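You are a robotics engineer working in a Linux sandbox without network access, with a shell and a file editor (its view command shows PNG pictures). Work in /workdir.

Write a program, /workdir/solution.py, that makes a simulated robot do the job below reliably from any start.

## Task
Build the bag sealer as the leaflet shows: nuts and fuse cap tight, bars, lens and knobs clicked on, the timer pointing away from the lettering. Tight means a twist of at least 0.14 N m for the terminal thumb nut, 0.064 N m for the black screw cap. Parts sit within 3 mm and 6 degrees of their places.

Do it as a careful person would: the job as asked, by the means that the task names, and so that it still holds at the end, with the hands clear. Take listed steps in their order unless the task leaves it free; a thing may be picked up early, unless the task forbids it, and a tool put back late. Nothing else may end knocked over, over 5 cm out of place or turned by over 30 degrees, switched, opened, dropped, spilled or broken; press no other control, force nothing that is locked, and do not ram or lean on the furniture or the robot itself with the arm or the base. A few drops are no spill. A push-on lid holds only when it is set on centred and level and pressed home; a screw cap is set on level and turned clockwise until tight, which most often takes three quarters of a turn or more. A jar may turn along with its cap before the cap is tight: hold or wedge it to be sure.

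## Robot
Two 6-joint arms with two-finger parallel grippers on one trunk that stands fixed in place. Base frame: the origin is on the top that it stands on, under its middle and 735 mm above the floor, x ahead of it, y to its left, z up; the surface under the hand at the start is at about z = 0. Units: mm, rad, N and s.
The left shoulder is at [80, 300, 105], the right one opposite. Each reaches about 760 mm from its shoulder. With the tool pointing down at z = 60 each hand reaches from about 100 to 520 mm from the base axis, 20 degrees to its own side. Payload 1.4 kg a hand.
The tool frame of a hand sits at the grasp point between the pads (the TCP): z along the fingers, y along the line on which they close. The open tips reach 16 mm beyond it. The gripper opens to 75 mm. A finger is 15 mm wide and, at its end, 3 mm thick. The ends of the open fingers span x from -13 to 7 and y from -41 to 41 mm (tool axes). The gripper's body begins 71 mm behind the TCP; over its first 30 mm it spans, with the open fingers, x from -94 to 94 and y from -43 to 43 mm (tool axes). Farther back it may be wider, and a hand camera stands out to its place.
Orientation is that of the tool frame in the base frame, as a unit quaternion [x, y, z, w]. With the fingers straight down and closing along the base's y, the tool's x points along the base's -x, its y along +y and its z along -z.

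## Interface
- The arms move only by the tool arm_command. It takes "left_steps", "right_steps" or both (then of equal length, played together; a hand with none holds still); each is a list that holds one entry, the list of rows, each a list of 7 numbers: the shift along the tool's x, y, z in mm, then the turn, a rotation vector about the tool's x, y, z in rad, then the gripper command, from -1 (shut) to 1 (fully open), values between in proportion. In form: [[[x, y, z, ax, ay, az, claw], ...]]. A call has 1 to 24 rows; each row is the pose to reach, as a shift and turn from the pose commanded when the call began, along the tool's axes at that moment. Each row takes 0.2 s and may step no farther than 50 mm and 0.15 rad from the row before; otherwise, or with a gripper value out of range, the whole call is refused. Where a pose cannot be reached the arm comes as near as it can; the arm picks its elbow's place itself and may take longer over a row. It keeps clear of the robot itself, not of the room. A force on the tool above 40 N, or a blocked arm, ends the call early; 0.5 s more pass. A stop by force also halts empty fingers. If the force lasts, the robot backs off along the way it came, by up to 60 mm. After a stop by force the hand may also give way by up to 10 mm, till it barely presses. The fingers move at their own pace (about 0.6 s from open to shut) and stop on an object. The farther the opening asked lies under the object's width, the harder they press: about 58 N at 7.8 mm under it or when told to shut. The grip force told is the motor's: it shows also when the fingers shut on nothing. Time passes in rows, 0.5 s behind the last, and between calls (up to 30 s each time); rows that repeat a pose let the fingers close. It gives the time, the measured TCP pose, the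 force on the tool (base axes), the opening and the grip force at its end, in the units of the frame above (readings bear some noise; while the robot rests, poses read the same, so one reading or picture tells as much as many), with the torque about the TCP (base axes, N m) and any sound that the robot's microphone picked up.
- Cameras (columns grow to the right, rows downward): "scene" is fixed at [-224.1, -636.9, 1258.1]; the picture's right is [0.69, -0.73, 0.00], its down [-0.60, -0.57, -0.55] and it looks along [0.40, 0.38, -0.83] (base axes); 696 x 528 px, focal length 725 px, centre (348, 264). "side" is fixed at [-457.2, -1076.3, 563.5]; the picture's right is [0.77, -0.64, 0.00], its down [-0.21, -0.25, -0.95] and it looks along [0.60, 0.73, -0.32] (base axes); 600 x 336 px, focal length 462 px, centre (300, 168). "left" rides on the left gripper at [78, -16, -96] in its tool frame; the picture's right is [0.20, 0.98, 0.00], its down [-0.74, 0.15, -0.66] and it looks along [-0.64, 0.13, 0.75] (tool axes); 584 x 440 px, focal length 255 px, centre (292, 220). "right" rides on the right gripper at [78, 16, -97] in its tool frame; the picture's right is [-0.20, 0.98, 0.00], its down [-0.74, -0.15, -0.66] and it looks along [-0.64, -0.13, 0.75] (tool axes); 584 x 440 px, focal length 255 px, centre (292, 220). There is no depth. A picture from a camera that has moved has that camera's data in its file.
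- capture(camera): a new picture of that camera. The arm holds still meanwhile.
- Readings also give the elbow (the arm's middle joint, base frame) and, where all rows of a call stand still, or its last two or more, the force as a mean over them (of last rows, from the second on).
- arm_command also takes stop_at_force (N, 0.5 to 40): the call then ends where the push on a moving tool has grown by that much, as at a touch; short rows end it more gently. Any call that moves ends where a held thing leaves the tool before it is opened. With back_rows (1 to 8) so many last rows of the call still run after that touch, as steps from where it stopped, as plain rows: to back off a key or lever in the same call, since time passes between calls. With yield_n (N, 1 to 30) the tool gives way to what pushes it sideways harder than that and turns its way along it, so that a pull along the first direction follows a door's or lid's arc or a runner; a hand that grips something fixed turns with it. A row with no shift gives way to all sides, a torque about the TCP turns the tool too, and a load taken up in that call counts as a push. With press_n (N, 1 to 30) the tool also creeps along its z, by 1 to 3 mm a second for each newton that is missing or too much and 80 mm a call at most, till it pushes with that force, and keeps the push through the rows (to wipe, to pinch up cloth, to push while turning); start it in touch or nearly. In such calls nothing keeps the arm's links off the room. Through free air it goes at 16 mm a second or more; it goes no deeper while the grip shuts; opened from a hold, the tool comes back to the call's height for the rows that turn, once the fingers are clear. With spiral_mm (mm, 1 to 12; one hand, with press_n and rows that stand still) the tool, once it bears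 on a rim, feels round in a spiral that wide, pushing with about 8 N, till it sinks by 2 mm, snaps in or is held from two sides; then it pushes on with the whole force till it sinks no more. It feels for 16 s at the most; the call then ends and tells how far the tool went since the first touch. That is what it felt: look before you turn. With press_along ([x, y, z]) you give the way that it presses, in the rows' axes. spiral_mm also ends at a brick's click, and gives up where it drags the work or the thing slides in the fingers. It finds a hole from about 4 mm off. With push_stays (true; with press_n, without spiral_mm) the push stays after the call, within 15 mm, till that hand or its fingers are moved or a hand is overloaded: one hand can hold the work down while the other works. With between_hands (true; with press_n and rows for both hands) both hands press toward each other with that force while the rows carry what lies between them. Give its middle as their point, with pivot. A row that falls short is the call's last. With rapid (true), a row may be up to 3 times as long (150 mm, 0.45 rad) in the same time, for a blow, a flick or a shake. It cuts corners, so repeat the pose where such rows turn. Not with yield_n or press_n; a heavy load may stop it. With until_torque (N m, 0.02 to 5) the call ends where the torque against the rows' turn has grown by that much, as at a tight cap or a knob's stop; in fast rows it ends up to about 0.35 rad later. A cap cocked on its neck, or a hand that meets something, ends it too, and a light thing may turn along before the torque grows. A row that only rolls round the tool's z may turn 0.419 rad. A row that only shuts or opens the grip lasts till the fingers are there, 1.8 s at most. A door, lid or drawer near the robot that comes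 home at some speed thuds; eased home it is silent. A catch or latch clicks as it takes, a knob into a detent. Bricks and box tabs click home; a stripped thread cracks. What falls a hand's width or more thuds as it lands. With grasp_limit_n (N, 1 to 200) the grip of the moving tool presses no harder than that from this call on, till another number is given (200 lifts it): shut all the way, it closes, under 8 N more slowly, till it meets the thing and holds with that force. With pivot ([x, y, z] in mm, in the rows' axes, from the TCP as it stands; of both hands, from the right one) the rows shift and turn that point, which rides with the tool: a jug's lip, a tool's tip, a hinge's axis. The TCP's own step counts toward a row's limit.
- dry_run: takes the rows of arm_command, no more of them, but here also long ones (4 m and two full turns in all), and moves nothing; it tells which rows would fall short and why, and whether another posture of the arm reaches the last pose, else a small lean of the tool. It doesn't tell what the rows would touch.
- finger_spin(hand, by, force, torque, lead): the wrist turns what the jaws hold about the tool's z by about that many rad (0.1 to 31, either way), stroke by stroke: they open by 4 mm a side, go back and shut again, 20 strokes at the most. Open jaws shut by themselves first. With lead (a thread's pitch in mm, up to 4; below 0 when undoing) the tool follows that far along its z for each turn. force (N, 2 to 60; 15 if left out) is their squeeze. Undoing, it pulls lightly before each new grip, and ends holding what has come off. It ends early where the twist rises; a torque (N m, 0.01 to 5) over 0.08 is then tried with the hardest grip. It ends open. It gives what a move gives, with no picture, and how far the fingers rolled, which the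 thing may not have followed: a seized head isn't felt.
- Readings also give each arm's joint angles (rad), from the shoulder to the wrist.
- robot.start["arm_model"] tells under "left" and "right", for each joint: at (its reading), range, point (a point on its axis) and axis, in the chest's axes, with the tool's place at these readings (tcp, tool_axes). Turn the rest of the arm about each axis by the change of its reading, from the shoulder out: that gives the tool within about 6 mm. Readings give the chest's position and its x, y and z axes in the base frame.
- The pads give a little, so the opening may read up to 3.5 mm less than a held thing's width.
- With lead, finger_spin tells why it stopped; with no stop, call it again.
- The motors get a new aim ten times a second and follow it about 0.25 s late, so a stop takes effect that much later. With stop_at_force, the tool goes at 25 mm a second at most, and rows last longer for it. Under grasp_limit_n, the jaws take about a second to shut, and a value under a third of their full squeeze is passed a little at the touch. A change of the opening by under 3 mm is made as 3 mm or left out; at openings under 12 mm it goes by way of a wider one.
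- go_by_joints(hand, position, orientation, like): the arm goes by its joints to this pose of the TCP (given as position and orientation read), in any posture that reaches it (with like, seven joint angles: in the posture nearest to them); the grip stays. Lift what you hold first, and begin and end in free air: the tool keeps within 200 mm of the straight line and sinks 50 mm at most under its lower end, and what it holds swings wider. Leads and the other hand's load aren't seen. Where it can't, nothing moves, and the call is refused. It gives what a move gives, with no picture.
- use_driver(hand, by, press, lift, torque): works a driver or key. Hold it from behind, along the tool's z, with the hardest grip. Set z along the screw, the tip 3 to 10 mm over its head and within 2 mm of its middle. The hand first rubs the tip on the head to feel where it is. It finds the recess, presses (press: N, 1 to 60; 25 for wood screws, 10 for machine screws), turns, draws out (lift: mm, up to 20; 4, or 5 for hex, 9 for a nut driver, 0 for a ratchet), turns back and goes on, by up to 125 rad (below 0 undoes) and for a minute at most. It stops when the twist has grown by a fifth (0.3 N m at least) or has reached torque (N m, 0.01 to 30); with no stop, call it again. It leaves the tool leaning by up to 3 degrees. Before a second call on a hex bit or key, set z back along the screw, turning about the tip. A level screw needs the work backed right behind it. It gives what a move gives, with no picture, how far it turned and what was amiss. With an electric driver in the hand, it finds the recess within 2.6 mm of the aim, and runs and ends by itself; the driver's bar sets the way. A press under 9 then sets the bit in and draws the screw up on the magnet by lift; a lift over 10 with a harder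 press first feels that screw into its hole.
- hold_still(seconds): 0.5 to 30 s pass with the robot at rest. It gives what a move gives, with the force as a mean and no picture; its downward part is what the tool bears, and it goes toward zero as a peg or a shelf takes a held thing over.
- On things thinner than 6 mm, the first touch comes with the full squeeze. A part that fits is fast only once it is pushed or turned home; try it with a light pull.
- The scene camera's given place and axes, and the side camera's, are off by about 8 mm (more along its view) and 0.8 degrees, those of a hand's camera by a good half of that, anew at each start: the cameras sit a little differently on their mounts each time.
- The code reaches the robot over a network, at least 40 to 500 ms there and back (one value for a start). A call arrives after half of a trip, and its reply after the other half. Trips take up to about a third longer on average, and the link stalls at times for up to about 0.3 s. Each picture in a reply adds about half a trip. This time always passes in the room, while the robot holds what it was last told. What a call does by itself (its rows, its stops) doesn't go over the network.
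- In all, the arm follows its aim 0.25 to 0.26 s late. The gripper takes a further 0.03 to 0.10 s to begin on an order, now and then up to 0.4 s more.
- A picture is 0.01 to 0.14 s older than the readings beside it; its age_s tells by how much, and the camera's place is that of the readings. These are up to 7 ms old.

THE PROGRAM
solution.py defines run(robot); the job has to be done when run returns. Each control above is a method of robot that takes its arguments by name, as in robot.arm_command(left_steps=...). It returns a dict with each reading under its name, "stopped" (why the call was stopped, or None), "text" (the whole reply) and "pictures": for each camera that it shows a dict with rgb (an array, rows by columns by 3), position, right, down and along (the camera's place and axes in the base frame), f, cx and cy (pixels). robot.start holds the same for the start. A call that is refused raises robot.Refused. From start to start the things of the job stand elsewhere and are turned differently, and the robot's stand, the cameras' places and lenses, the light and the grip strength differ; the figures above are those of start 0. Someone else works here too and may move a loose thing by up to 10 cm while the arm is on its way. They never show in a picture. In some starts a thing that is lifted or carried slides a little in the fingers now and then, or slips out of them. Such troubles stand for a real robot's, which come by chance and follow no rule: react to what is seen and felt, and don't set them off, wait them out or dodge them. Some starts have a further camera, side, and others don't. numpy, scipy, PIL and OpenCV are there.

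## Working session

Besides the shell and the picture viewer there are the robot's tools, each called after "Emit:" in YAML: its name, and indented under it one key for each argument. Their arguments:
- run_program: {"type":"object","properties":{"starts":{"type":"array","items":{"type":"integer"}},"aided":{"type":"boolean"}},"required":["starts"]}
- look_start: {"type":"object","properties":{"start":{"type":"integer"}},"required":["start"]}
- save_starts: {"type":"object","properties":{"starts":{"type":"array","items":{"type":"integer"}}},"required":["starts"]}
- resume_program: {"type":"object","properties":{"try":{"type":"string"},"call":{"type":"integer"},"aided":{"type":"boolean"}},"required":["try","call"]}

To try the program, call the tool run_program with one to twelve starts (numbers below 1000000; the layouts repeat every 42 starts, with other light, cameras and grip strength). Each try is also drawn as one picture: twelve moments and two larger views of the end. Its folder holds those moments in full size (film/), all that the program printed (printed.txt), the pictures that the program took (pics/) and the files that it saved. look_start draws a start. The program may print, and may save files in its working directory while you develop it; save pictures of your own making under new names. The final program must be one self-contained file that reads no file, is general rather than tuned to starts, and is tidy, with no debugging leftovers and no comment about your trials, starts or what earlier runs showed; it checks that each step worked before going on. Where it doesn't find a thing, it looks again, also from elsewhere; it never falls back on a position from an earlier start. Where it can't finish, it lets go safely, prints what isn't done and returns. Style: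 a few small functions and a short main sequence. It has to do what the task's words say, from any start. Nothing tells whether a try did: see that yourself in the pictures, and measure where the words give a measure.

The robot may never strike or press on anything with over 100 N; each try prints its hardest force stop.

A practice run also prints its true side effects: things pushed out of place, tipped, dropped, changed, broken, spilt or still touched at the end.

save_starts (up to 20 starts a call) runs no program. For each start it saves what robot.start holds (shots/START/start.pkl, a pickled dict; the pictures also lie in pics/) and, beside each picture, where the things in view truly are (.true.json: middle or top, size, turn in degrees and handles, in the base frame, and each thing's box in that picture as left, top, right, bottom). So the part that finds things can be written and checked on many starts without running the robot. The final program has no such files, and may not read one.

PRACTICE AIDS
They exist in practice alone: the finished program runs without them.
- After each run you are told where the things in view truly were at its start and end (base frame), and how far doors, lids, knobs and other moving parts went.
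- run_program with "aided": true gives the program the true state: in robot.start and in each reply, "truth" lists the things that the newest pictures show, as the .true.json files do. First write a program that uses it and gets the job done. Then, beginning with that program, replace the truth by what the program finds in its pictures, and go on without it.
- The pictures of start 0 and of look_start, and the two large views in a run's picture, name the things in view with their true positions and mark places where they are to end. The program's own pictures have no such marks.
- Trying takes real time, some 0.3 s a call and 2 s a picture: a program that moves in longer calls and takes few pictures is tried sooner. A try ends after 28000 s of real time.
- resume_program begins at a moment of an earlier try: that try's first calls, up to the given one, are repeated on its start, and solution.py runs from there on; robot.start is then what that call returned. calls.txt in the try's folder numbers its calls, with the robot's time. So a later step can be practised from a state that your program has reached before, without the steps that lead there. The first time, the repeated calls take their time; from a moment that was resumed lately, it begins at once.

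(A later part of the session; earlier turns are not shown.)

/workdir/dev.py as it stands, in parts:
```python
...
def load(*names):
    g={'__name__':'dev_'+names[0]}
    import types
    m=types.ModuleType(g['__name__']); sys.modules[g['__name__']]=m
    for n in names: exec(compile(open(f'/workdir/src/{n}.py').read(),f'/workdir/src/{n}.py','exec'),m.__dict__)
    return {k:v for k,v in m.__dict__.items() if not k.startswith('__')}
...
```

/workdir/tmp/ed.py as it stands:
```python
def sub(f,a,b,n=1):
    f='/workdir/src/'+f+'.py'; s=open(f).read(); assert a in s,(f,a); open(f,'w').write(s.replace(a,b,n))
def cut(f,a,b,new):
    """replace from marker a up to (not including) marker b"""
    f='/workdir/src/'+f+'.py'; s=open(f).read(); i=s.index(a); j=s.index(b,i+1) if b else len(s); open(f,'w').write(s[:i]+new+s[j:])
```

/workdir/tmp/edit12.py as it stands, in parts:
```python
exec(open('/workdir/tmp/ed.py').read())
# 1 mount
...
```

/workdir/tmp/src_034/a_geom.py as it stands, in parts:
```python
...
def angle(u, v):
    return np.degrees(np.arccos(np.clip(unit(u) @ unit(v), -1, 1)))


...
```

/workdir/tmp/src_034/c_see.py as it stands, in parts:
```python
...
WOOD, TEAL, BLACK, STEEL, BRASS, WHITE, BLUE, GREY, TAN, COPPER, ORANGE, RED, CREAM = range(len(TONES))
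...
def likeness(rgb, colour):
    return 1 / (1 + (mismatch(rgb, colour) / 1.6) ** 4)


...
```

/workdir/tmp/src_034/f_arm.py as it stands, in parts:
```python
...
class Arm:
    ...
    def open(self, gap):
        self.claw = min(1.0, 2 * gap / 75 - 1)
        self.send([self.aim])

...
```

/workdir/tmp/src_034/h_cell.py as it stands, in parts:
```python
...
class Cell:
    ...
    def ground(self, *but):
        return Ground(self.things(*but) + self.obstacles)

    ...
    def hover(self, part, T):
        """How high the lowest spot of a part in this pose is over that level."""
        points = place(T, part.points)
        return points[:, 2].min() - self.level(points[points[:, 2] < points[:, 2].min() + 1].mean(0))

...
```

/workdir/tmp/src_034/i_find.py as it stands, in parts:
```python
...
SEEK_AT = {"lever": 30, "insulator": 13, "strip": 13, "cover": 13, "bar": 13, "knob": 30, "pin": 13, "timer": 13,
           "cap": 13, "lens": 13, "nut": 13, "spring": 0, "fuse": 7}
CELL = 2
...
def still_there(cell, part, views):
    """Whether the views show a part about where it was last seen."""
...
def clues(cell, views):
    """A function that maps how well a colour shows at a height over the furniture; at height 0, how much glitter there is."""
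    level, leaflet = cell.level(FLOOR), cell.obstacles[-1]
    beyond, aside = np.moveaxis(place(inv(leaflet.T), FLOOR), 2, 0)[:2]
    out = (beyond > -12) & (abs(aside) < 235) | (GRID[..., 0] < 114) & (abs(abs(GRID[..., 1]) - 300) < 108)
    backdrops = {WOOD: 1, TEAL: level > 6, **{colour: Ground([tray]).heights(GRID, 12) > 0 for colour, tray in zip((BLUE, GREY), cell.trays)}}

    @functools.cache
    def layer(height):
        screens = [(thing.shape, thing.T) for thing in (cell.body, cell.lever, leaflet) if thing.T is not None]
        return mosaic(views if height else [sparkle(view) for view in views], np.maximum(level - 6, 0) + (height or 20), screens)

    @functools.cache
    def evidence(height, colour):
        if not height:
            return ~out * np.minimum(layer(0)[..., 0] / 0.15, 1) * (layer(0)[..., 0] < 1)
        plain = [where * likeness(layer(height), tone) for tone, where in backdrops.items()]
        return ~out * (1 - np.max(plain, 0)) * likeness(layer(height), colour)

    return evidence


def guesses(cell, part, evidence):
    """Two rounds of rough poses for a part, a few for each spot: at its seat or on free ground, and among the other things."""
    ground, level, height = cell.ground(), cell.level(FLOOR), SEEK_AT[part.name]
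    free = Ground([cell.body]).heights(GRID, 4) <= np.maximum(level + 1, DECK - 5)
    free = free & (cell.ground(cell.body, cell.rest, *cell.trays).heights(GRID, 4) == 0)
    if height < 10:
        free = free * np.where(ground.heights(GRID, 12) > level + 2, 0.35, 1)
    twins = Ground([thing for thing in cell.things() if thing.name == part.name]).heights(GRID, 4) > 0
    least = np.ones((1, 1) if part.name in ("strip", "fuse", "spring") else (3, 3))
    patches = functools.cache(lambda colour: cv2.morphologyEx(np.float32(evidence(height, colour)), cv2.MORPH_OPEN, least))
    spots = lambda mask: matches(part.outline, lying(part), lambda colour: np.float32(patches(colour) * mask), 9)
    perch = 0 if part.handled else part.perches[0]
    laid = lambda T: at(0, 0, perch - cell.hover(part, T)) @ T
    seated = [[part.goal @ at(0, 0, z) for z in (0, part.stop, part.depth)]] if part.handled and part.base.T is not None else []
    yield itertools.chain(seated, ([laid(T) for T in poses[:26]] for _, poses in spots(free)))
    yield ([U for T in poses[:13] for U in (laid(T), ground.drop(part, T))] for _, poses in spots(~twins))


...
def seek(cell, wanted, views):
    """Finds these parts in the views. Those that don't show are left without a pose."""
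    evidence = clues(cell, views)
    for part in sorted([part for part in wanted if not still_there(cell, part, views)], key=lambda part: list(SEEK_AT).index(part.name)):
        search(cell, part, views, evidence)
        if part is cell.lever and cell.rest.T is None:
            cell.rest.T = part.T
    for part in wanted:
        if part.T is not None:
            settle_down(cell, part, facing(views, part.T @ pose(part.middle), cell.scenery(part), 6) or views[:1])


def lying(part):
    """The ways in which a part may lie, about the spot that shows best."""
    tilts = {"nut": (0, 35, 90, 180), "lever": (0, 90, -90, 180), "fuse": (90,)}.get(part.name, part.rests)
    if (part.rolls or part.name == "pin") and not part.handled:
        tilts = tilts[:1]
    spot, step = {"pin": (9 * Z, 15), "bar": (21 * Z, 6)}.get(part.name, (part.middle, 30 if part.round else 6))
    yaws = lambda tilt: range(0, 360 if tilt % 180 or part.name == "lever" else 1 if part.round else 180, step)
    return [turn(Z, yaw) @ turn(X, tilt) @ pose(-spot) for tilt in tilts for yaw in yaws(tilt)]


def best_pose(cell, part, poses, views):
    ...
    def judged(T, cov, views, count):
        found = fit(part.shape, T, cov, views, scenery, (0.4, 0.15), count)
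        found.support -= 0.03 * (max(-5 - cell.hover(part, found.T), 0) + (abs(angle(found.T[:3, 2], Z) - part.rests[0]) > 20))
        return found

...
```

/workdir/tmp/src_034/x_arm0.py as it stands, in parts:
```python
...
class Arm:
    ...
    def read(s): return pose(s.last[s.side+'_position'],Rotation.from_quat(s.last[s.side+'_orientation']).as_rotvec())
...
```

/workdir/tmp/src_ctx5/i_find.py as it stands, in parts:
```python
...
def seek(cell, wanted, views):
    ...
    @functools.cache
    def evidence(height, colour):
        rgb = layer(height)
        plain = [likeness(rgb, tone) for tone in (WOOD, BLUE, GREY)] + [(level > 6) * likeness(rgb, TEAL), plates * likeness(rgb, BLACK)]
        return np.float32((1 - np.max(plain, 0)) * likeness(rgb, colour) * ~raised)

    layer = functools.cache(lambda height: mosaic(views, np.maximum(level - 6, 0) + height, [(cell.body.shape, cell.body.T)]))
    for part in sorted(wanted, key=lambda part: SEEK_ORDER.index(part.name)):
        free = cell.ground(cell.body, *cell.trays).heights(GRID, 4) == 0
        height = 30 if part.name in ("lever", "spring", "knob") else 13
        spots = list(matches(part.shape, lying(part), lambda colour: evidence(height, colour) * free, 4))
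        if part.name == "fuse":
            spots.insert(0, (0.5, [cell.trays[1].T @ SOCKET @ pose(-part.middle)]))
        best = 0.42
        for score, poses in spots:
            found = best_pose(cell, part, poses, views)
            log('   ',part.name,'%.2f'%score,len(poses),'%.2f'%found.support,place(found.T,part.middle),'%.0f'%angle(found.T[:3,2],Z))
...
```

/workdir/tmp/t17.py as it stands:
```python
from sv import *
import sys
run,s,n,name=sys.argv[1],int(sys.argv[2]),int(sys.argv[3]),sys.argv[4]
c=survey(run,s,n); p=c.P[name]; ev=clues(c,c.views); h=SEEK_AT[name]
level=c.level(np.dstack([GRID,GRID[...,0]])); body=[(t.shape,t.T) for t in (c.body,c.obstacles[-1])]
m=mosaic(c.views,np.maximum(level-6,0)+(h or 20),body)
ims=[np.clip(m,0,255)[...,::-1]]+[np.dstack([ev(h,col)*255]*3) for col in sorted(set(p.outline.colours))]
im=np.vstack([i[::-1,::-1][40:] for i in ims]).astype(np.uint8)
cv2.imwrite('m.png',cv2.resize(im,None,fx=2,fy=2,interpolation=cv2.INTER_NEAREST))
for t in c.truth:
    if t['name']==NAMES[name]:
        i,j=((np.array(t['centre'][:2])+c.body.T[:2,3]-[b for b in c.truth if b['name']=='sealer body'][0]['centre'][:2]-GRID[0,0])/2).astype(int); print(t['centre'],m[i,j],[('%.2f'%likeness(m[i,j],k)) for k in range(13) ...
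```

View /workdir/tmp/m1.png

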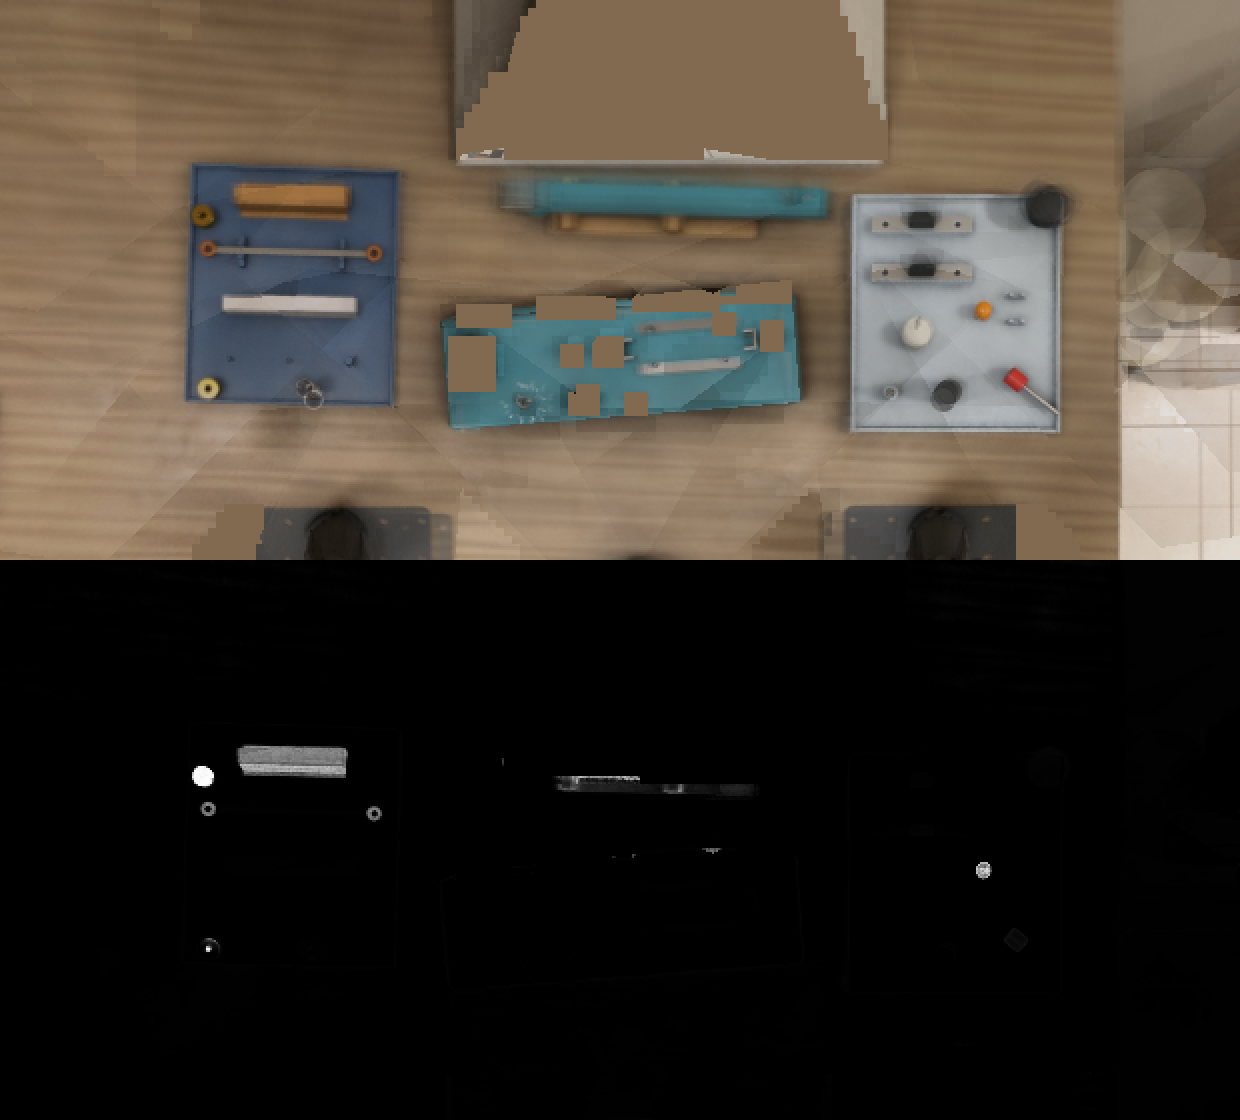

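```bash
cd /workdir; for s in 36 33 38; do echo "-- $s"; sed -n 1,110p runs/034_start$s/log.txt | grep -E "^    (lens|cap|timer|knob) |RES (lens|cap|nut)" | head -16; done; cd tmp; OMP_NUM_THREADS=1 python3 t17.py 034 38 1 cap; python3 - <<'EOF'
import cv2
a=cv2.imread('m.png'); import numpy as np
cv2.imwrite('m.png',np.hstack([a[100:520,800:1240],a[660:1080,800:1240]]))
EOF
```

```text
-- 36
    knob 0.70 8 0.70 bur 0.00 [ 385.3 -404.1   20.5] 0
    timer 0.16 6 0.16 bur 0.02 [ 681.  -280.8   10.6] 32
    timer 0.66 14 0.66 bur 0.00 [ 264.3 -277.3   12.8] 1
    cap 0.22 6 0.22 bur 0.08 [205.  324.3  13.7] 82
    cap 0.72 2 0.72 bur 0.00 [ 205.8 -306.9   21. ] 1
    lens 0.65 14 0.65 bur 0.00 [380.  435.1  18.3] 62
RES nut [210.4 428.3  13.1] [-12.6   3.3   0.1] tilt 0/0 True
RES nut NOT FOUND [[223.0, 425.0, 13.0], [393.0, 430.0, 13.0]]
RES lens [379.8 434.7  18.7] [ 81.8 779.7   4.7] tilt 62/0 False
RES cap [ 205.8 -306.8   20.9] [-10.2   1.2  -0.1] tilt 0/0 True
-- 33
    knob 0.67 7 0.67 bur 0.00 [ 325.5 -253.    21.1] 0
    timer 0.71 14 0.71 bur 0.00 [ 339.5 -189.    13.8] 6
    cap 0.69 8 0.69 bur 0.00 [169.4 -69.   10.4] 89
    lens 0.66 14 0.66 bur 0.00 [320.3 393.   15.9] 62
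RES nut [319.7 453.7  13.1] [ 5.7 -4.3  0.1] tilt 0/0 True
RES nut NOT FOUND [[314.0, 458.0, 13.0], [314.0, 398.0, 13.0]]
RES lens [320.1 392.9  16.1] [ 38.1 728.9   2.1] tilt 62/0 False
RES cap [169.3 -69.   11.6] [-6.7 -4.  -0.4] tilt 90/90 True
-- 38
    knob 0.68 11 0.68 bur 0.00 [ 389.  -458.7   21.8] 0
    timer 0.74 14 0.74 bur 0.00 [ 310.9 -297.4   14.3] 5
    cap -0.15 2 -0.15 bur 0.29 [ 403.3 -477.3   20.9] 4
    cap 0.09 2 0.09 bur 0.19 [ 379.6 -341.7   20.7] 4
    cap -0.08 2 -0.08 bur 0.14 [479.5 255.3  18.3] 169
    cap -0.07 6 -0.07 bur 0.40 [482.4 275.9   9.6] 94
    cap -0.04 4 -0.04 bur 0.38 [483.4 317.4  10.3] 87
    cap 0.38 2 0.38 bur 0.00 [168.5 270.2  16.3] 12
    cap 0.06 6 0.06 bur 0.00 [ 449.6 -580.9   13.3] 100
    cap -0.03 5 -0.03 bur 0.33 [482.  294.   12.2] 84
    cap 0.14 3 0.14 bur 0.00 [ 420.9 -479.2   21.5] 95
    cap -0.25 4 -0.25 bur 0.25 [ 380.  -340.    20.9] 0
    cap -0.24 4 -0.24 bur 0.24 [ 426.  -340.    20.9] 0
    cap -0.81 18 -0.81 bur 0.81 [ 394.  -464.    17.6] 90
    cap -0.01 4 -0.01 bur 0.17 [354.2 335.1  22.2] 142
    cap 0.01 4 0.01 bur 0.07 [480.  254.   23.5] 3
[263.0, -356.0, 21.0] [66.4 66.1 65.6] ['0.01', '0.01', '1.00', '1.00', '0.01', '0.70', '0.02', '1.00', '0.00', '0.01', '0.00', '0.00', '0.20']
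```

View /workdir/tmp/m.png

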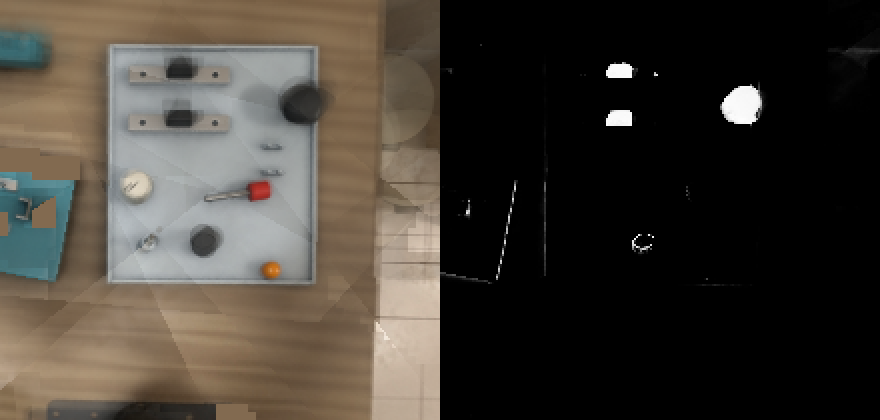

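```bash
cd /workdir; cat > tmp/edit14.py <<'EOF'
exec(open('/workdir/tmp/ed.py').read())
sub('i_find','''"cap": 13, "lens": 13, "nut": 13,''','''"cap": 13, "nut": 13, "lens": 13,''')
sub('i_find','''    backdrops = {WOOD: 1, TEAL''','''    backdrops = {WOOD: level != 6, TEAL''')
sub('i_find','''        return ~out * (1 - np.max(plain, 0)) * likeness(layer(height), colour)''','''        plain[-1] *= layer(height)[..., 0] > 85
        return ~out * (1 - np.max(plain, 0)) * (0.15 + 0.85 * likeness(layer(height), colour))''')
sub('i_find','cell.ground(cell.body, cell.rest, *cell.trays).heights','cell.ground(cell.body, *cell.trays).heights')
sub('i_find','''    for part in sorted([part for part in wanted if not still_there(cell, part, views)], key=lambda part: list(SEEK_AT).index(part.name)):
''','''    order = lambda part: (part is not cell.lever, not part.tries, list(SEEK_AT).index(part.name))
    for part in sorted([part for part in wanted if not still_there(cell, part, views)], key=order):
''')
sub('i_find','''        found.support -= 0.03 * (max(-5 - cell.hover(part, found.T), 0) + (abs(angle(found.T[:3, 2], Z) - part.rests[0]) > 20))
''','''        leans = abs(angle(found.T[:3, 2], Z) - part.rests)
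        found.support -= 0.03 * (max(-5 - cell.hover(part, found.T), 0) + (leans[0] > 20) + 3 * (leans.min() > 22))
''')
sub('i_find','''{"nut": (0, 35, 90, 180), "lever": (0, 90, -90, 180)''','''{"nut": (0, 35, 90, 180), "lever": (0, 90, -90, 180)''')
EOF
python3 tmp/edit14.py; python3 - <<'EOF'
import re,glob,pickle,collections
C=collections.defaultdict(list)
for f in sorted(glob.glob('/workdir/shots/*/pics/*scene.true.json')):
    import json
    d=json.load(open(f)); L=d if isinstance(d,list) else d.get('things',d)
    for t in L:
        if 'nut' in t['name'] or 'lens' in t['name'] or 'cap' in t['name'] or 'knob' in t['name'] or 'spring' in t['name']: C[t['name']].append(t.get('tilt'))
for k,v in C.items(): print(k,collections.Counter(v))
EOF
```

```text
return spring Counter({0: 45})
terminal thumb nut Counter({0: 73, 27: 6, 28: 3, 46: 3, 90: 2, 30: 2, 22: 1, 31: 1, 26: 1})
black push knob Counter({0: 46})
black screw cap Counter({90: 34, 0: 7, 89: 4})
orange lamp lens Counter({0: 43, 90: 2, 180: 1})
white timer knob Counter({0: 46})
```

```bash
cd /workdir; cat > tmp/edit14.py <<'EOF'
exec(open('/workdir/tmp/ed.py').read())
sub('i_find','''        leans = abs(angle(found.T[:3, 2], Z) - part.rests)
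        found.support -= 0.03 * (max(-5 - cell.hover(part, found.T), 0) + (leans[0] > 20) + 3 * (leans.min() > 22))
''','''        found.support -= 0.03 * (max(-5 - cell.hover(part, found.T), 0) + (abs(angle(found.T[:3, 2], Z) - part.rests[0]) > 20))
''')
EOF
python3 tmp/edit14.py; cd tmp; OMP_NUM_THREADS=1 nohup python3 allseek.py 034:{36,33,38,30,31,32,34,35,37,39,40,41} 030:{12,13,16,20,22,23,24,25,26,27,28,29} 025:{0,2,3,4,5,6,7,8,9,10} 028:{11,14,15,17,18,19,21} > o1.txt 2>&1 &
cd /workdir; awk '/== insulator/,/== strip/' runs/034_start30/log.txt | grep -v "settled\|dry\|still\|down \|RES\|locate\|^    [a-z]* -\?0\.[0-9][0-9] [0-9]* \|bore\|miss \[.*tilt" | cut -c1-190 | head -150
```

```text
== insulator t 0.0 cpu 1
body 0.54 [226. -18.] -81
  way body ['0.727', '0.237']
calibrated 0.7270617001439569
tray 0.64 [340. 324.] -81
tray 0.87 [ 286. -352.] -90
calibrated 0.7762918020109394
  way tray ['0.611', '0.543']
  way tray ['0.557', '0.531']
leaflet 0.69 [448. -88.] [450.5 -88.8]
plan insulator left take 0.7 on 1.0 direct 1.7 spots 0 contact [ 0.   0.  10.5] tilt -15.0 inset 11
    see h40 [11.9] [ 5.1  7.4  4.5  0.  -0.3  0.2] miss [ 3.3  6.7 36.3 -0.2 -0.7 -0.1]
TROUBLE the insulator is not where it was
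body 0.69 [218. -40.] -84
  way body ['0.738', '0.237']
calibrated 0.7186877001141454
tray 0.71 [340. 324.] -81
tray 0.88 [ 286. -352.] -90
calibrated 0.7735437931769675
  way tray ['0.567', '0.534']
  way tray ['0.528', '0.485']
leaflet 0.75 [450. -88.] [453.8 -89. ]
plan insulator left take 2.1 on 2.7 direct 4.8 spots 0 contact [ 0.   0.  10.5] tilt -30.0 inset 11
    see h40 [77.] [ 0.5 -0.5  0.6 -0.2 -0.3  0.3] miss [17.7 -0.4 35.6  0.2 -1.1 -0.1]
    see h14 [77.4 77.2] [ 3.5  0.7 -1.5 -0.4 -1.4 -0.2] miss [ 6.   1.3 16.3  0.4 -1.4  0.2]
    see h0 [77.3 76.4 75. ] [ 1.4  0.1 -0.1 -0.5 -0.7  0.1] miss [ 1.7 -1.5 -1.1  0.3  0.9 -0.5]
  gap 13.3 width 14 39.7
    measure 0.65 [-1.3  0.2  0.7  1.  -0.9  0.3]
    measure 0.64 [-1.4  0.   0.3  0.4 -1.2  0.6]
    measure 0.41 [-1.3  0.1 -1.1  2.2 -1.7  1.1]
    UNSETTLED 2.0 [1.8 2.7] extra [[0, 2, 0, 2, 2, 0], [0, 0, 0, 0, 8, 2], [0, 0, 0, -4, 5, -4], [0, -4, -1, 8, -4, -7]]
    measure 0.60 [-1.3  0.1  0.3  0.3 -1.1  0.5]
    UNSETTLED 1.0 [-1.3 -1.5] extra [[1, -1, -1, 5, 6, 0], [0, 0, 0, -3, 2, 0], [-8, 0, 0, -2, 1, -2], [-5, -8, -1, 0, -3, -1]]
    measure 0.55 [-1.3  0.   0.2  0.5 -1.1  0.2]
    measure 0.57 [-1.1 -0.   0.   0.5 -1.   0.2]
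    UNSETTLED 2.1 [1.6 2.6] extra [[0, 0, 0, 3, 6, 0], [0, -1, 0, 0, 0, 0], [-10, -4, 0, -9, 5, 0], [-5, -8, -1, -8, -5, -5]]
    measure 0.55 [-1.2 -0.1 -0.1  0.6 -1.2  0.1]
  lined [ 0.5 -0.1 10.5] tilt 0.9 yaw -0.2 F [ 1.2  0.7 -0.4] gap 13.3
  entered [0.  0.1 4.9] tilt 0.5 yaw 0.0 F [-2.  -0.2  2.2] gap 13.3
  slid [ 0.7 -1.4  5.1] tilt 0.3 yaw -0.1 F [3.5 1.1 5.5] gap 13.3
  wiggled [-0.  -0.3  4.7] tilt 0.2 yaw -0.2 F [-0.4 -1.5  3.2] gap 13.3
  slid [-0.1  0.4  5.2] tilt 0.4 yaw 0.3 F [2.3 0.8 5.2] gap 13.3
  wiggled [ 0.1 -1.2  4.7] tilt 0.2 yaw -0.2 F [1.3 0.7 3.2] gap 13.3
  slid [ 0.1 -1.1  4.8] tilt 0.4 yaw 0.1 F [2.6 1.3 5.5] gap 13.3
    measure 0.55 [-1.  -0.  -0.   0.8 -0.7  0.3]
  looked [-0.2 -0.5  4.1] tilt 0.6 yaw -0.2 F [2.6 1.3 5.5] gap 13.3
  TRUE insulator (array([-2.7,  0. ,  4.9]), 2, np.float64(1.0))
    measure 0.58 [-1.2  0.1  0.2  0.5 -0.8  0.2]
    UNSETTLED 1.6 [1.4 1.5] extra [[0, 3, 3, 0, 0, 0], [0, 0, -1, -5, 2, 0], [-10, -4, 0, -11, -3, -9], [-5, -12, -9, -8, -5, -9]]
    measure 0.43 [-1.4  0.2 -0.9  2.1 -1.3  1.1]
    UNSETTLED 1.4 [1.4 0.5] extra [[0, 0, 0, 1, 3, 0], [0, 0, 0, 0, 2, 1], [-10, -4, 0, -4, 2, -4], [-5, -12, -9, -12, -6, -7]]
    measure 0.56 [-1.4  0.  -0.   0.4 -1.1  0.6]
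    UNSETTLED 1.5 [ 0.4 -0.9] extra [[0, 0, 11, 0, 7, 3], [0, 0, 0, -1, 0, 0], [-6, -4, 0, -7, 1, -3], [-5, -8, -9, -16, -3, -1]]
    measure 0.55 [-1.4 -0.   0.2  0.8 -0.9  0.1]
    UNSETTLED 1.0 [0.4 0.2] extra [[0, 0, 0, 0, 3, 0], [0, 0, 0, 0, -1, 0], [-6, -8, 0, -7, 1, -8], [-5, -12, -9, -14, -8, -11]]
    measure 0.46 [-1.4  0.2 -0.4  1.7 -1.1  0.9]
  lined [ 0.6  0.  12. ] tilt 2.0 yaw -0.1 F [-0.3 -0.1 -1. ] gap 13.3
  entered [ 0.7 -2.5  5. ] tilt 1.8 yaw -0.4 F [-4.2 -1.4  0.8] gap 13.3
  slid [ 1.1 -2.6  5.6] tilt 0.7 yaw -0.1 F [-0.  -0.8  3.9] gap 13.3
  wiggled [ 0.7 -1.4  5.2] tilt 0.5 yaw -0.2 F [ 0.7 -0.4  3.9] gap 13.3
  slid [ 1.1 -2.6  5.6] tilt 0.6 yaw -0.4 F [1.2 1.3 4. ] gap 13.3
  wiggled [ 0.6 -1.8  5.2] tilt 0.5 yaw -0.4 F [ 1.6 -0.   4.8] gap 13.3
  slid [ 1.1 -2.8  5.4] tilt 0.5 yaw -0.4 F [1.7 1.5 4.8] gap 13.3
    measure 0.61 [-1.3  0.1  0.4  0.3 -0.3  0.6]
  looked [ 2.1 -1.5  4. ] tilt 0.9 yaw 0.8 F [1.7 1.5 4.8] gap 13.3
  TRUE insulator (array([-0.8, -1.2,  4.9]), 2, np.float64(2.0))
    measure 0.59 [-1.5  0.1  0.3  0.6 -0.5  0.5]
    measure 0.43 [-1.7  0.1 -1.7  1.6 -1.4  0.7]
    UNSETTLED 1.4 [-0.1 -0.3] extra [[0, 0, 2, -3, 2, 0], [0, 0, -4, -4, 3, 2], [-7, -11, 0, -6, -5, -8], [-5, -15, -9, -10, -5, -11]]
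    measure 0.59 [-1.4  0.   0.2  0.6 -0.4  0.4]
    measure 0.38 [-1.4  0.2 -1.3  2.8 -1.   1.6]
    SLID 0.44 [-1.4  0.   0.3  0.8 -0.3  0.4]
    measure 0.50 [-0.   0.1  0.4  0.4  0.1 -0.2]
  lined [0.5 0.1 9.7] tilt 0.5 yaw 0.1 F [ 1.2 -0.3  0.7] gap 13.3
  entered [0.1 0.5 4.3] tilt 0.4 yaw 0.3 F [-1.4 -0.9  3.8] gap 13.3
  slid [ 0.6 -0.7  4.7] tilt 0.4 yaw 0.3 F [4.9 1.3 5.3] gap 13.3
  wiggled [0.3 0.7 4.4] tilt 0.4 yaw 0.1 F [ 0.7 -0.6  3.8] gap 13.3
  slid [ 0.5 -0.4  4.9] tilt 0.2 yaw 0.3 F [1.8 1.3 4. ] gap 13.3
  wiggled [-0.3  1.3  4.6] tilt 0.1 yaw 0.3 F [-0.6 -0.5  3.5] gap 13.3
  slid [ 0.4 -0.9  4.9] tilt 0.2 yaw 0.1 F [ 0.1 -0.1  3.3] gap 13.3
    measure 0.53 [ 0.8  0.2 -0.1  0.2  0.9 -0.6]
    SLID 0.53 [ 3.  -0.2 -2.4 -0.8  2.1 -1.1]
  looked [-4.1 -1.3  5.3] tilt 1.9 yaw 1.3 F [ 0.1 -0.1  3.3] gap 13.3
  TRUE insulator (array([-2.7,  0. ,  4.9]), 2, np.float64(1.0))
    measure 0.57 [-3.  -0.1  1.7  1.1 -2.1  0.9]
    measure 0.53 [-3.  -0.1  1.2  1.7 -2.2  1. ]
    UNSETTLED 0.5 [-1.  -0.8] extra [[0, 0, 0, 0, 0, 0], [0, 0, 0, 0, 0, 1], [-3, -11, 4, -6, 3, -2], [-5, -15, -9, -9, -2, -5]]
    measure 0.57 [-3.1 -0.   2.   1.8 -2.1  0.8]
    measure 0.55 [-3.2 -0.   1.6  1.4 -2.3  0.9]
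  lined [ 0.1  0.3 11.8] tilt 0.8 yaw 0.1 F [ 0.5  0.3 -1.3] gap 13.3
  entered [0.6 1.3 8.7] tilt 0.4 yaw 0.2 F [-7.4 -1.9  0.1] gap 13.3
  slid [2.3 0.3 9. ] tilt 0.7 yaw 0.1 F [0.2 0.8 4. ] gap 13.3
  wiggled [2.  1.3 8.9] tilt 0.7 yaw -0.0 F [0.9 0.1 5.3] gap 13.3
  slid [2.2 1.6 9. ] tilt 0.9 yaw 0.2 F [-0.2  0.5  4.5] gap 13.3
  wiggled [1.7 2.2 8.5] tilt 0.8 yaw 0.1 F [1.8 1.  4.8] gap 13.3
  slid [2.1 1.9 8.8] tilt 0.9 yaw 0.1 F [-0.  -0.1  2.6] gap 13.3
    measure 0.57 [-2.8  0.   2.   0.3 -2.   1.3]
  looked [3.7 1.2 7.9] tilt 1.5 yaw 0.2 F [-0.  -0.1  2.6] gap 13.3
  TRUE insulator (array([0.6, 1.6, 7.9]), 2, np.float64(2.0))
    measure 0.52 [-3.1 -0.   1.2  1.3 -2.5  1.2]
    UNSETTLED 0.6 [0.8 1.1] extra [[0, 2, 0, 1, 4, 0], [0, 0, -3, -4, 0, 0], [1, -11, 1, -12, 2, -11], [-1, -15, -9, -17, -9, -9]]
    measure 0.48 [-2.9 -0.   1.   0.9 -2.5  0.4]
    measure 0.59 [-2.7 -0.   1.7  1.1 -1.9  0.5]
    measure 0.39 [-2.8  0.1  0.4  2.8 -2.6  1.7]
    SLID 0.44 [-2.8  0.2  2.6  1.  -1.7  0.3]
    UNSETTLED 1.1 [0.9 1.9] extra [[0, 2, 1, 0, 0, 0], [0, 0, 2, 0, 0, 0], [1, -7, -3, -6, -4, -6], [-4, -18, -12, -22, -4, -7]]
    measure 0.41 [-0.3  0.1 -1.2  1.7 -0.9  1.2]
    UNSETTLED 0.4 [-0.8 -1. ] extra [[0, 0, 2, 2, 3, 0], [0, -3, 0, -3, 2, 2], [1, -15, -3, -10, -5, 0], [-4, -19, -12, -21, -9, -10]]
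  lined [ 0.6 -0.3 12.1] tilt 0.8 yaw 0.0 F [ 0.3  1.3 -0.2] gap 13.3
  entered [ 0.6 -1.5  8.5] tilt 0.3 yaw -0.1 F [-6.  -2.5  2.1] gap 13.3
  slid [3.9 1.9 8.5] tilt 1.3 yaw 0.0 F [1.2 1.4 2.3] gap 13.3
  wiggled [3.7 1.5 7.9] tilt 1.1 yaw -0.3 F [0.4 1.8 4.6] gap 13.3
  slid [4.1 1.1 8.4] tilt 1.3 yaw 0.0 F [1.9 1.4 3.6] gap 13.3
  wiggled [3.5 1.9 7.9] tilt 1.2 yaw -0.1 F [4.4 1.8 5. ] gap 13.3
  slid [4.5 0.4 8. ] tilt 1.2 yaw -0.3 F [-0.4  0.2  3.9] gap 13.3
    measure 0.58 [-0.3  0.1  0.2 -0.2 -0.5  0.8]
  looked [4.1 0.6 6.8] tilt 1.9 yaw 1.3 F [-0.4  0.2  3.9] gap 13.3
  TRUE insulator (array([0.4, 0.6, 7.9]), 2, np.float64(3.0))
    measure 0.56 [-0.4  0.  -0.1 -0.2 -0.7  0.9]
    UNSETTLED 1.3 [-0.   0.5] extra [[-2, 0, 3, 0, 3, 4], [0, 0, 0, -3, 0, 0], [1, -15, -3, -4, 2, -2], [-6, -16, -12, -21, -8, -8]]
    measure 0.43 [-0.3  0.1 -0.3  0.4 -0.8  0.7]
    UNSETTLED 1.3 [-0.1  0.5] extra [[0, 0, 0, 0, 2, 0], [0, 0, 0, 0, 2, 0], [1, -15, -3, -2, 0, -7], [-6, -16, -12, -19, -4, -13]]
    measure 0.55 [-0.4  0.  -0.2  0.8 -0.8  0.3]
    measure 0.53 [-0.5  0.1 -1.1  0.7 -1.2  0.4]
  lined [ 0.3 -0.1 12.5] tilt 1.2 yaw 0.0 F [ 0.8 -0.5 -0.2] gap 13.3
  entered [ 0.3 -0.   9. ] tilt 0.7 yaw 0.2 F [-3.9 -1.6  1.6] gap 13.3
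  slid [4.5 1.1 9. ] tilt 1.3 yaw -0.2 F [-2.1 -0.8 -0.4] gap 13.3
  wiggled [4.2 1.2 8.6] tilt 1.2 yaw -0.2 F [2.4 0.8 5.2] gap 13.3
  slid [4.6 1.6 9. ] tilt 1.4 yaw -0.1 F [1.6 2.2 4. ] gap 13.3
  wiggled [3.9 2.4 8.5] tilt 1.4 yaw 0.1 F [0.  0.1 4.9] gap 13.3
  slid [4.3 1.6 9.1] tilt 1.4 yaw -0.1 F [-1.6  0.3  2. ] gap 13.3
    measure 0.55 [-0.4  0.1 -0.5 -0.1 -1.   0.2]
  looked [4.1 2.  7.6] tilt 1.2 yaw 0.5 F [-1.6  0.3  2. ] gap 13.3
  TRUE insulator (array([0.7, 2.6, 7.9]), 2, np.float64(1.0))
    measure 0.54 [-0.4 -0.  -0.6  0.1 -1.1  0.4]
    measure 0.55 [-0.5 -0.1 -0.6 -0.2 -1.2  0.4]
    UNSETTLED 0.4 [1.3 1.6] extra [[0, 0, 0, 0, 5, 0], [0, 0, 0, 0, 3, 0], [1, -15, -3, -2, 8, -6], [-4, -16, -12, -28, -3, -3]]
    measure 0.57 [-0.5 -0.  -0.3  0.3 -1.1  0.5]
  lined [ 0.2 -0.1  9.7] tilt 0.4 yaw -0.3 F [-0.2  0.9 -0.2] gap 13.3
  entered [-0.6  0.9  4.6] tilt 0.6 yaw -0.2 F [-4.3 -2.   0.1] gap 13.3
  slid [-0.   0.2  6. ] tilt 0.5 yaw -0.3 F [0.6 0.7 3.4] gap 13.3
  wiggled [-0.5  2.   5.5] tilt 0.5 yaw -0.2 F [-2.  -0.6  2.5] gap 13.3
  slid [-0.1  0.7  5.6] tilt 0.6 yaw 0.0 F [-0.1 -0.5  3.4] gap 13.3
  wiggled [-0.2  0.4  5.2] tilt 0.5 yaw -0.1 F [-0.4  0.2  3.9] gap 13.3
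  slid [-0.1 -0.4  5.4] tilt 0.5 yaw -0.1 F [ 1.5 -0.1  3.3] gap 13.3
    measure 0.50 [ 0.6  0.2 -0.4  0.2  0.1  0.2]
    SLID 0.54 [ 2.7 -0.2 -2.5 -0.9  1.3 -0.3]
  looked [-4.4 -1.3  5.1] tilt 2.2 yaw 1.2 F [ 1.5 -0.1  3.3] gap 13.3
  TRUE insulator (array([-3.8, -0.8,  4.9]), 2, np.float64(1.0))
    measure 0.54 [-3.   0.   1.6  1.4 -2.2  1. ]
```

```bash
cd /workdir; cat tmp/o1.txt | tail -60; ls src; wc -l src/*
```

```text
a_geom.py
b_kin.py
c_see.py
d_models.py
e1.py
e10.py
e11.py
e12.py
e2.py
e3.py
e4.py
e5.py
e6.py
e7.py
e8.py
e9.py
e_cal.py
f_arm.py
g_plan.py
h_cell.py
i_find.py
j_move.py
k_main.py
x_arm0.py
x_core.py
x_dev.py
x_filter.py
x_log.py
x_truth.py
x_vis0.py
   152 src/a_geom.py
    62 src/b_kin.py
   208 src/c_see.py
    93 src/d_models.py
    42 src/e1.py
    26 src/e10.py
    23 src/e11.py
    12 src/e12.py
    10 src/e2.py
    27 src/e3.py
    36 src/e4.py
    23 src/e5.py
    29 src/e6.py
    15 src/e7.py
    18 src/e8.py
    12 src/e9.py
    15 src/e_cal.py
   225 src/f_arm.py
   319 src/g_plan.py
   171 src/h_cell.py
   283 src/i_find.py
   314 src/j_move.py
   106 src/k_main.py
    25 src/x_arm0.py
    56 src/x_core.py
    53 src/x_dev.py
    20 src/x_filter.py
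    22 src/x_log.py
    51 src/x_truth.py
    94 src/x_vis0.py
  2542 total
```

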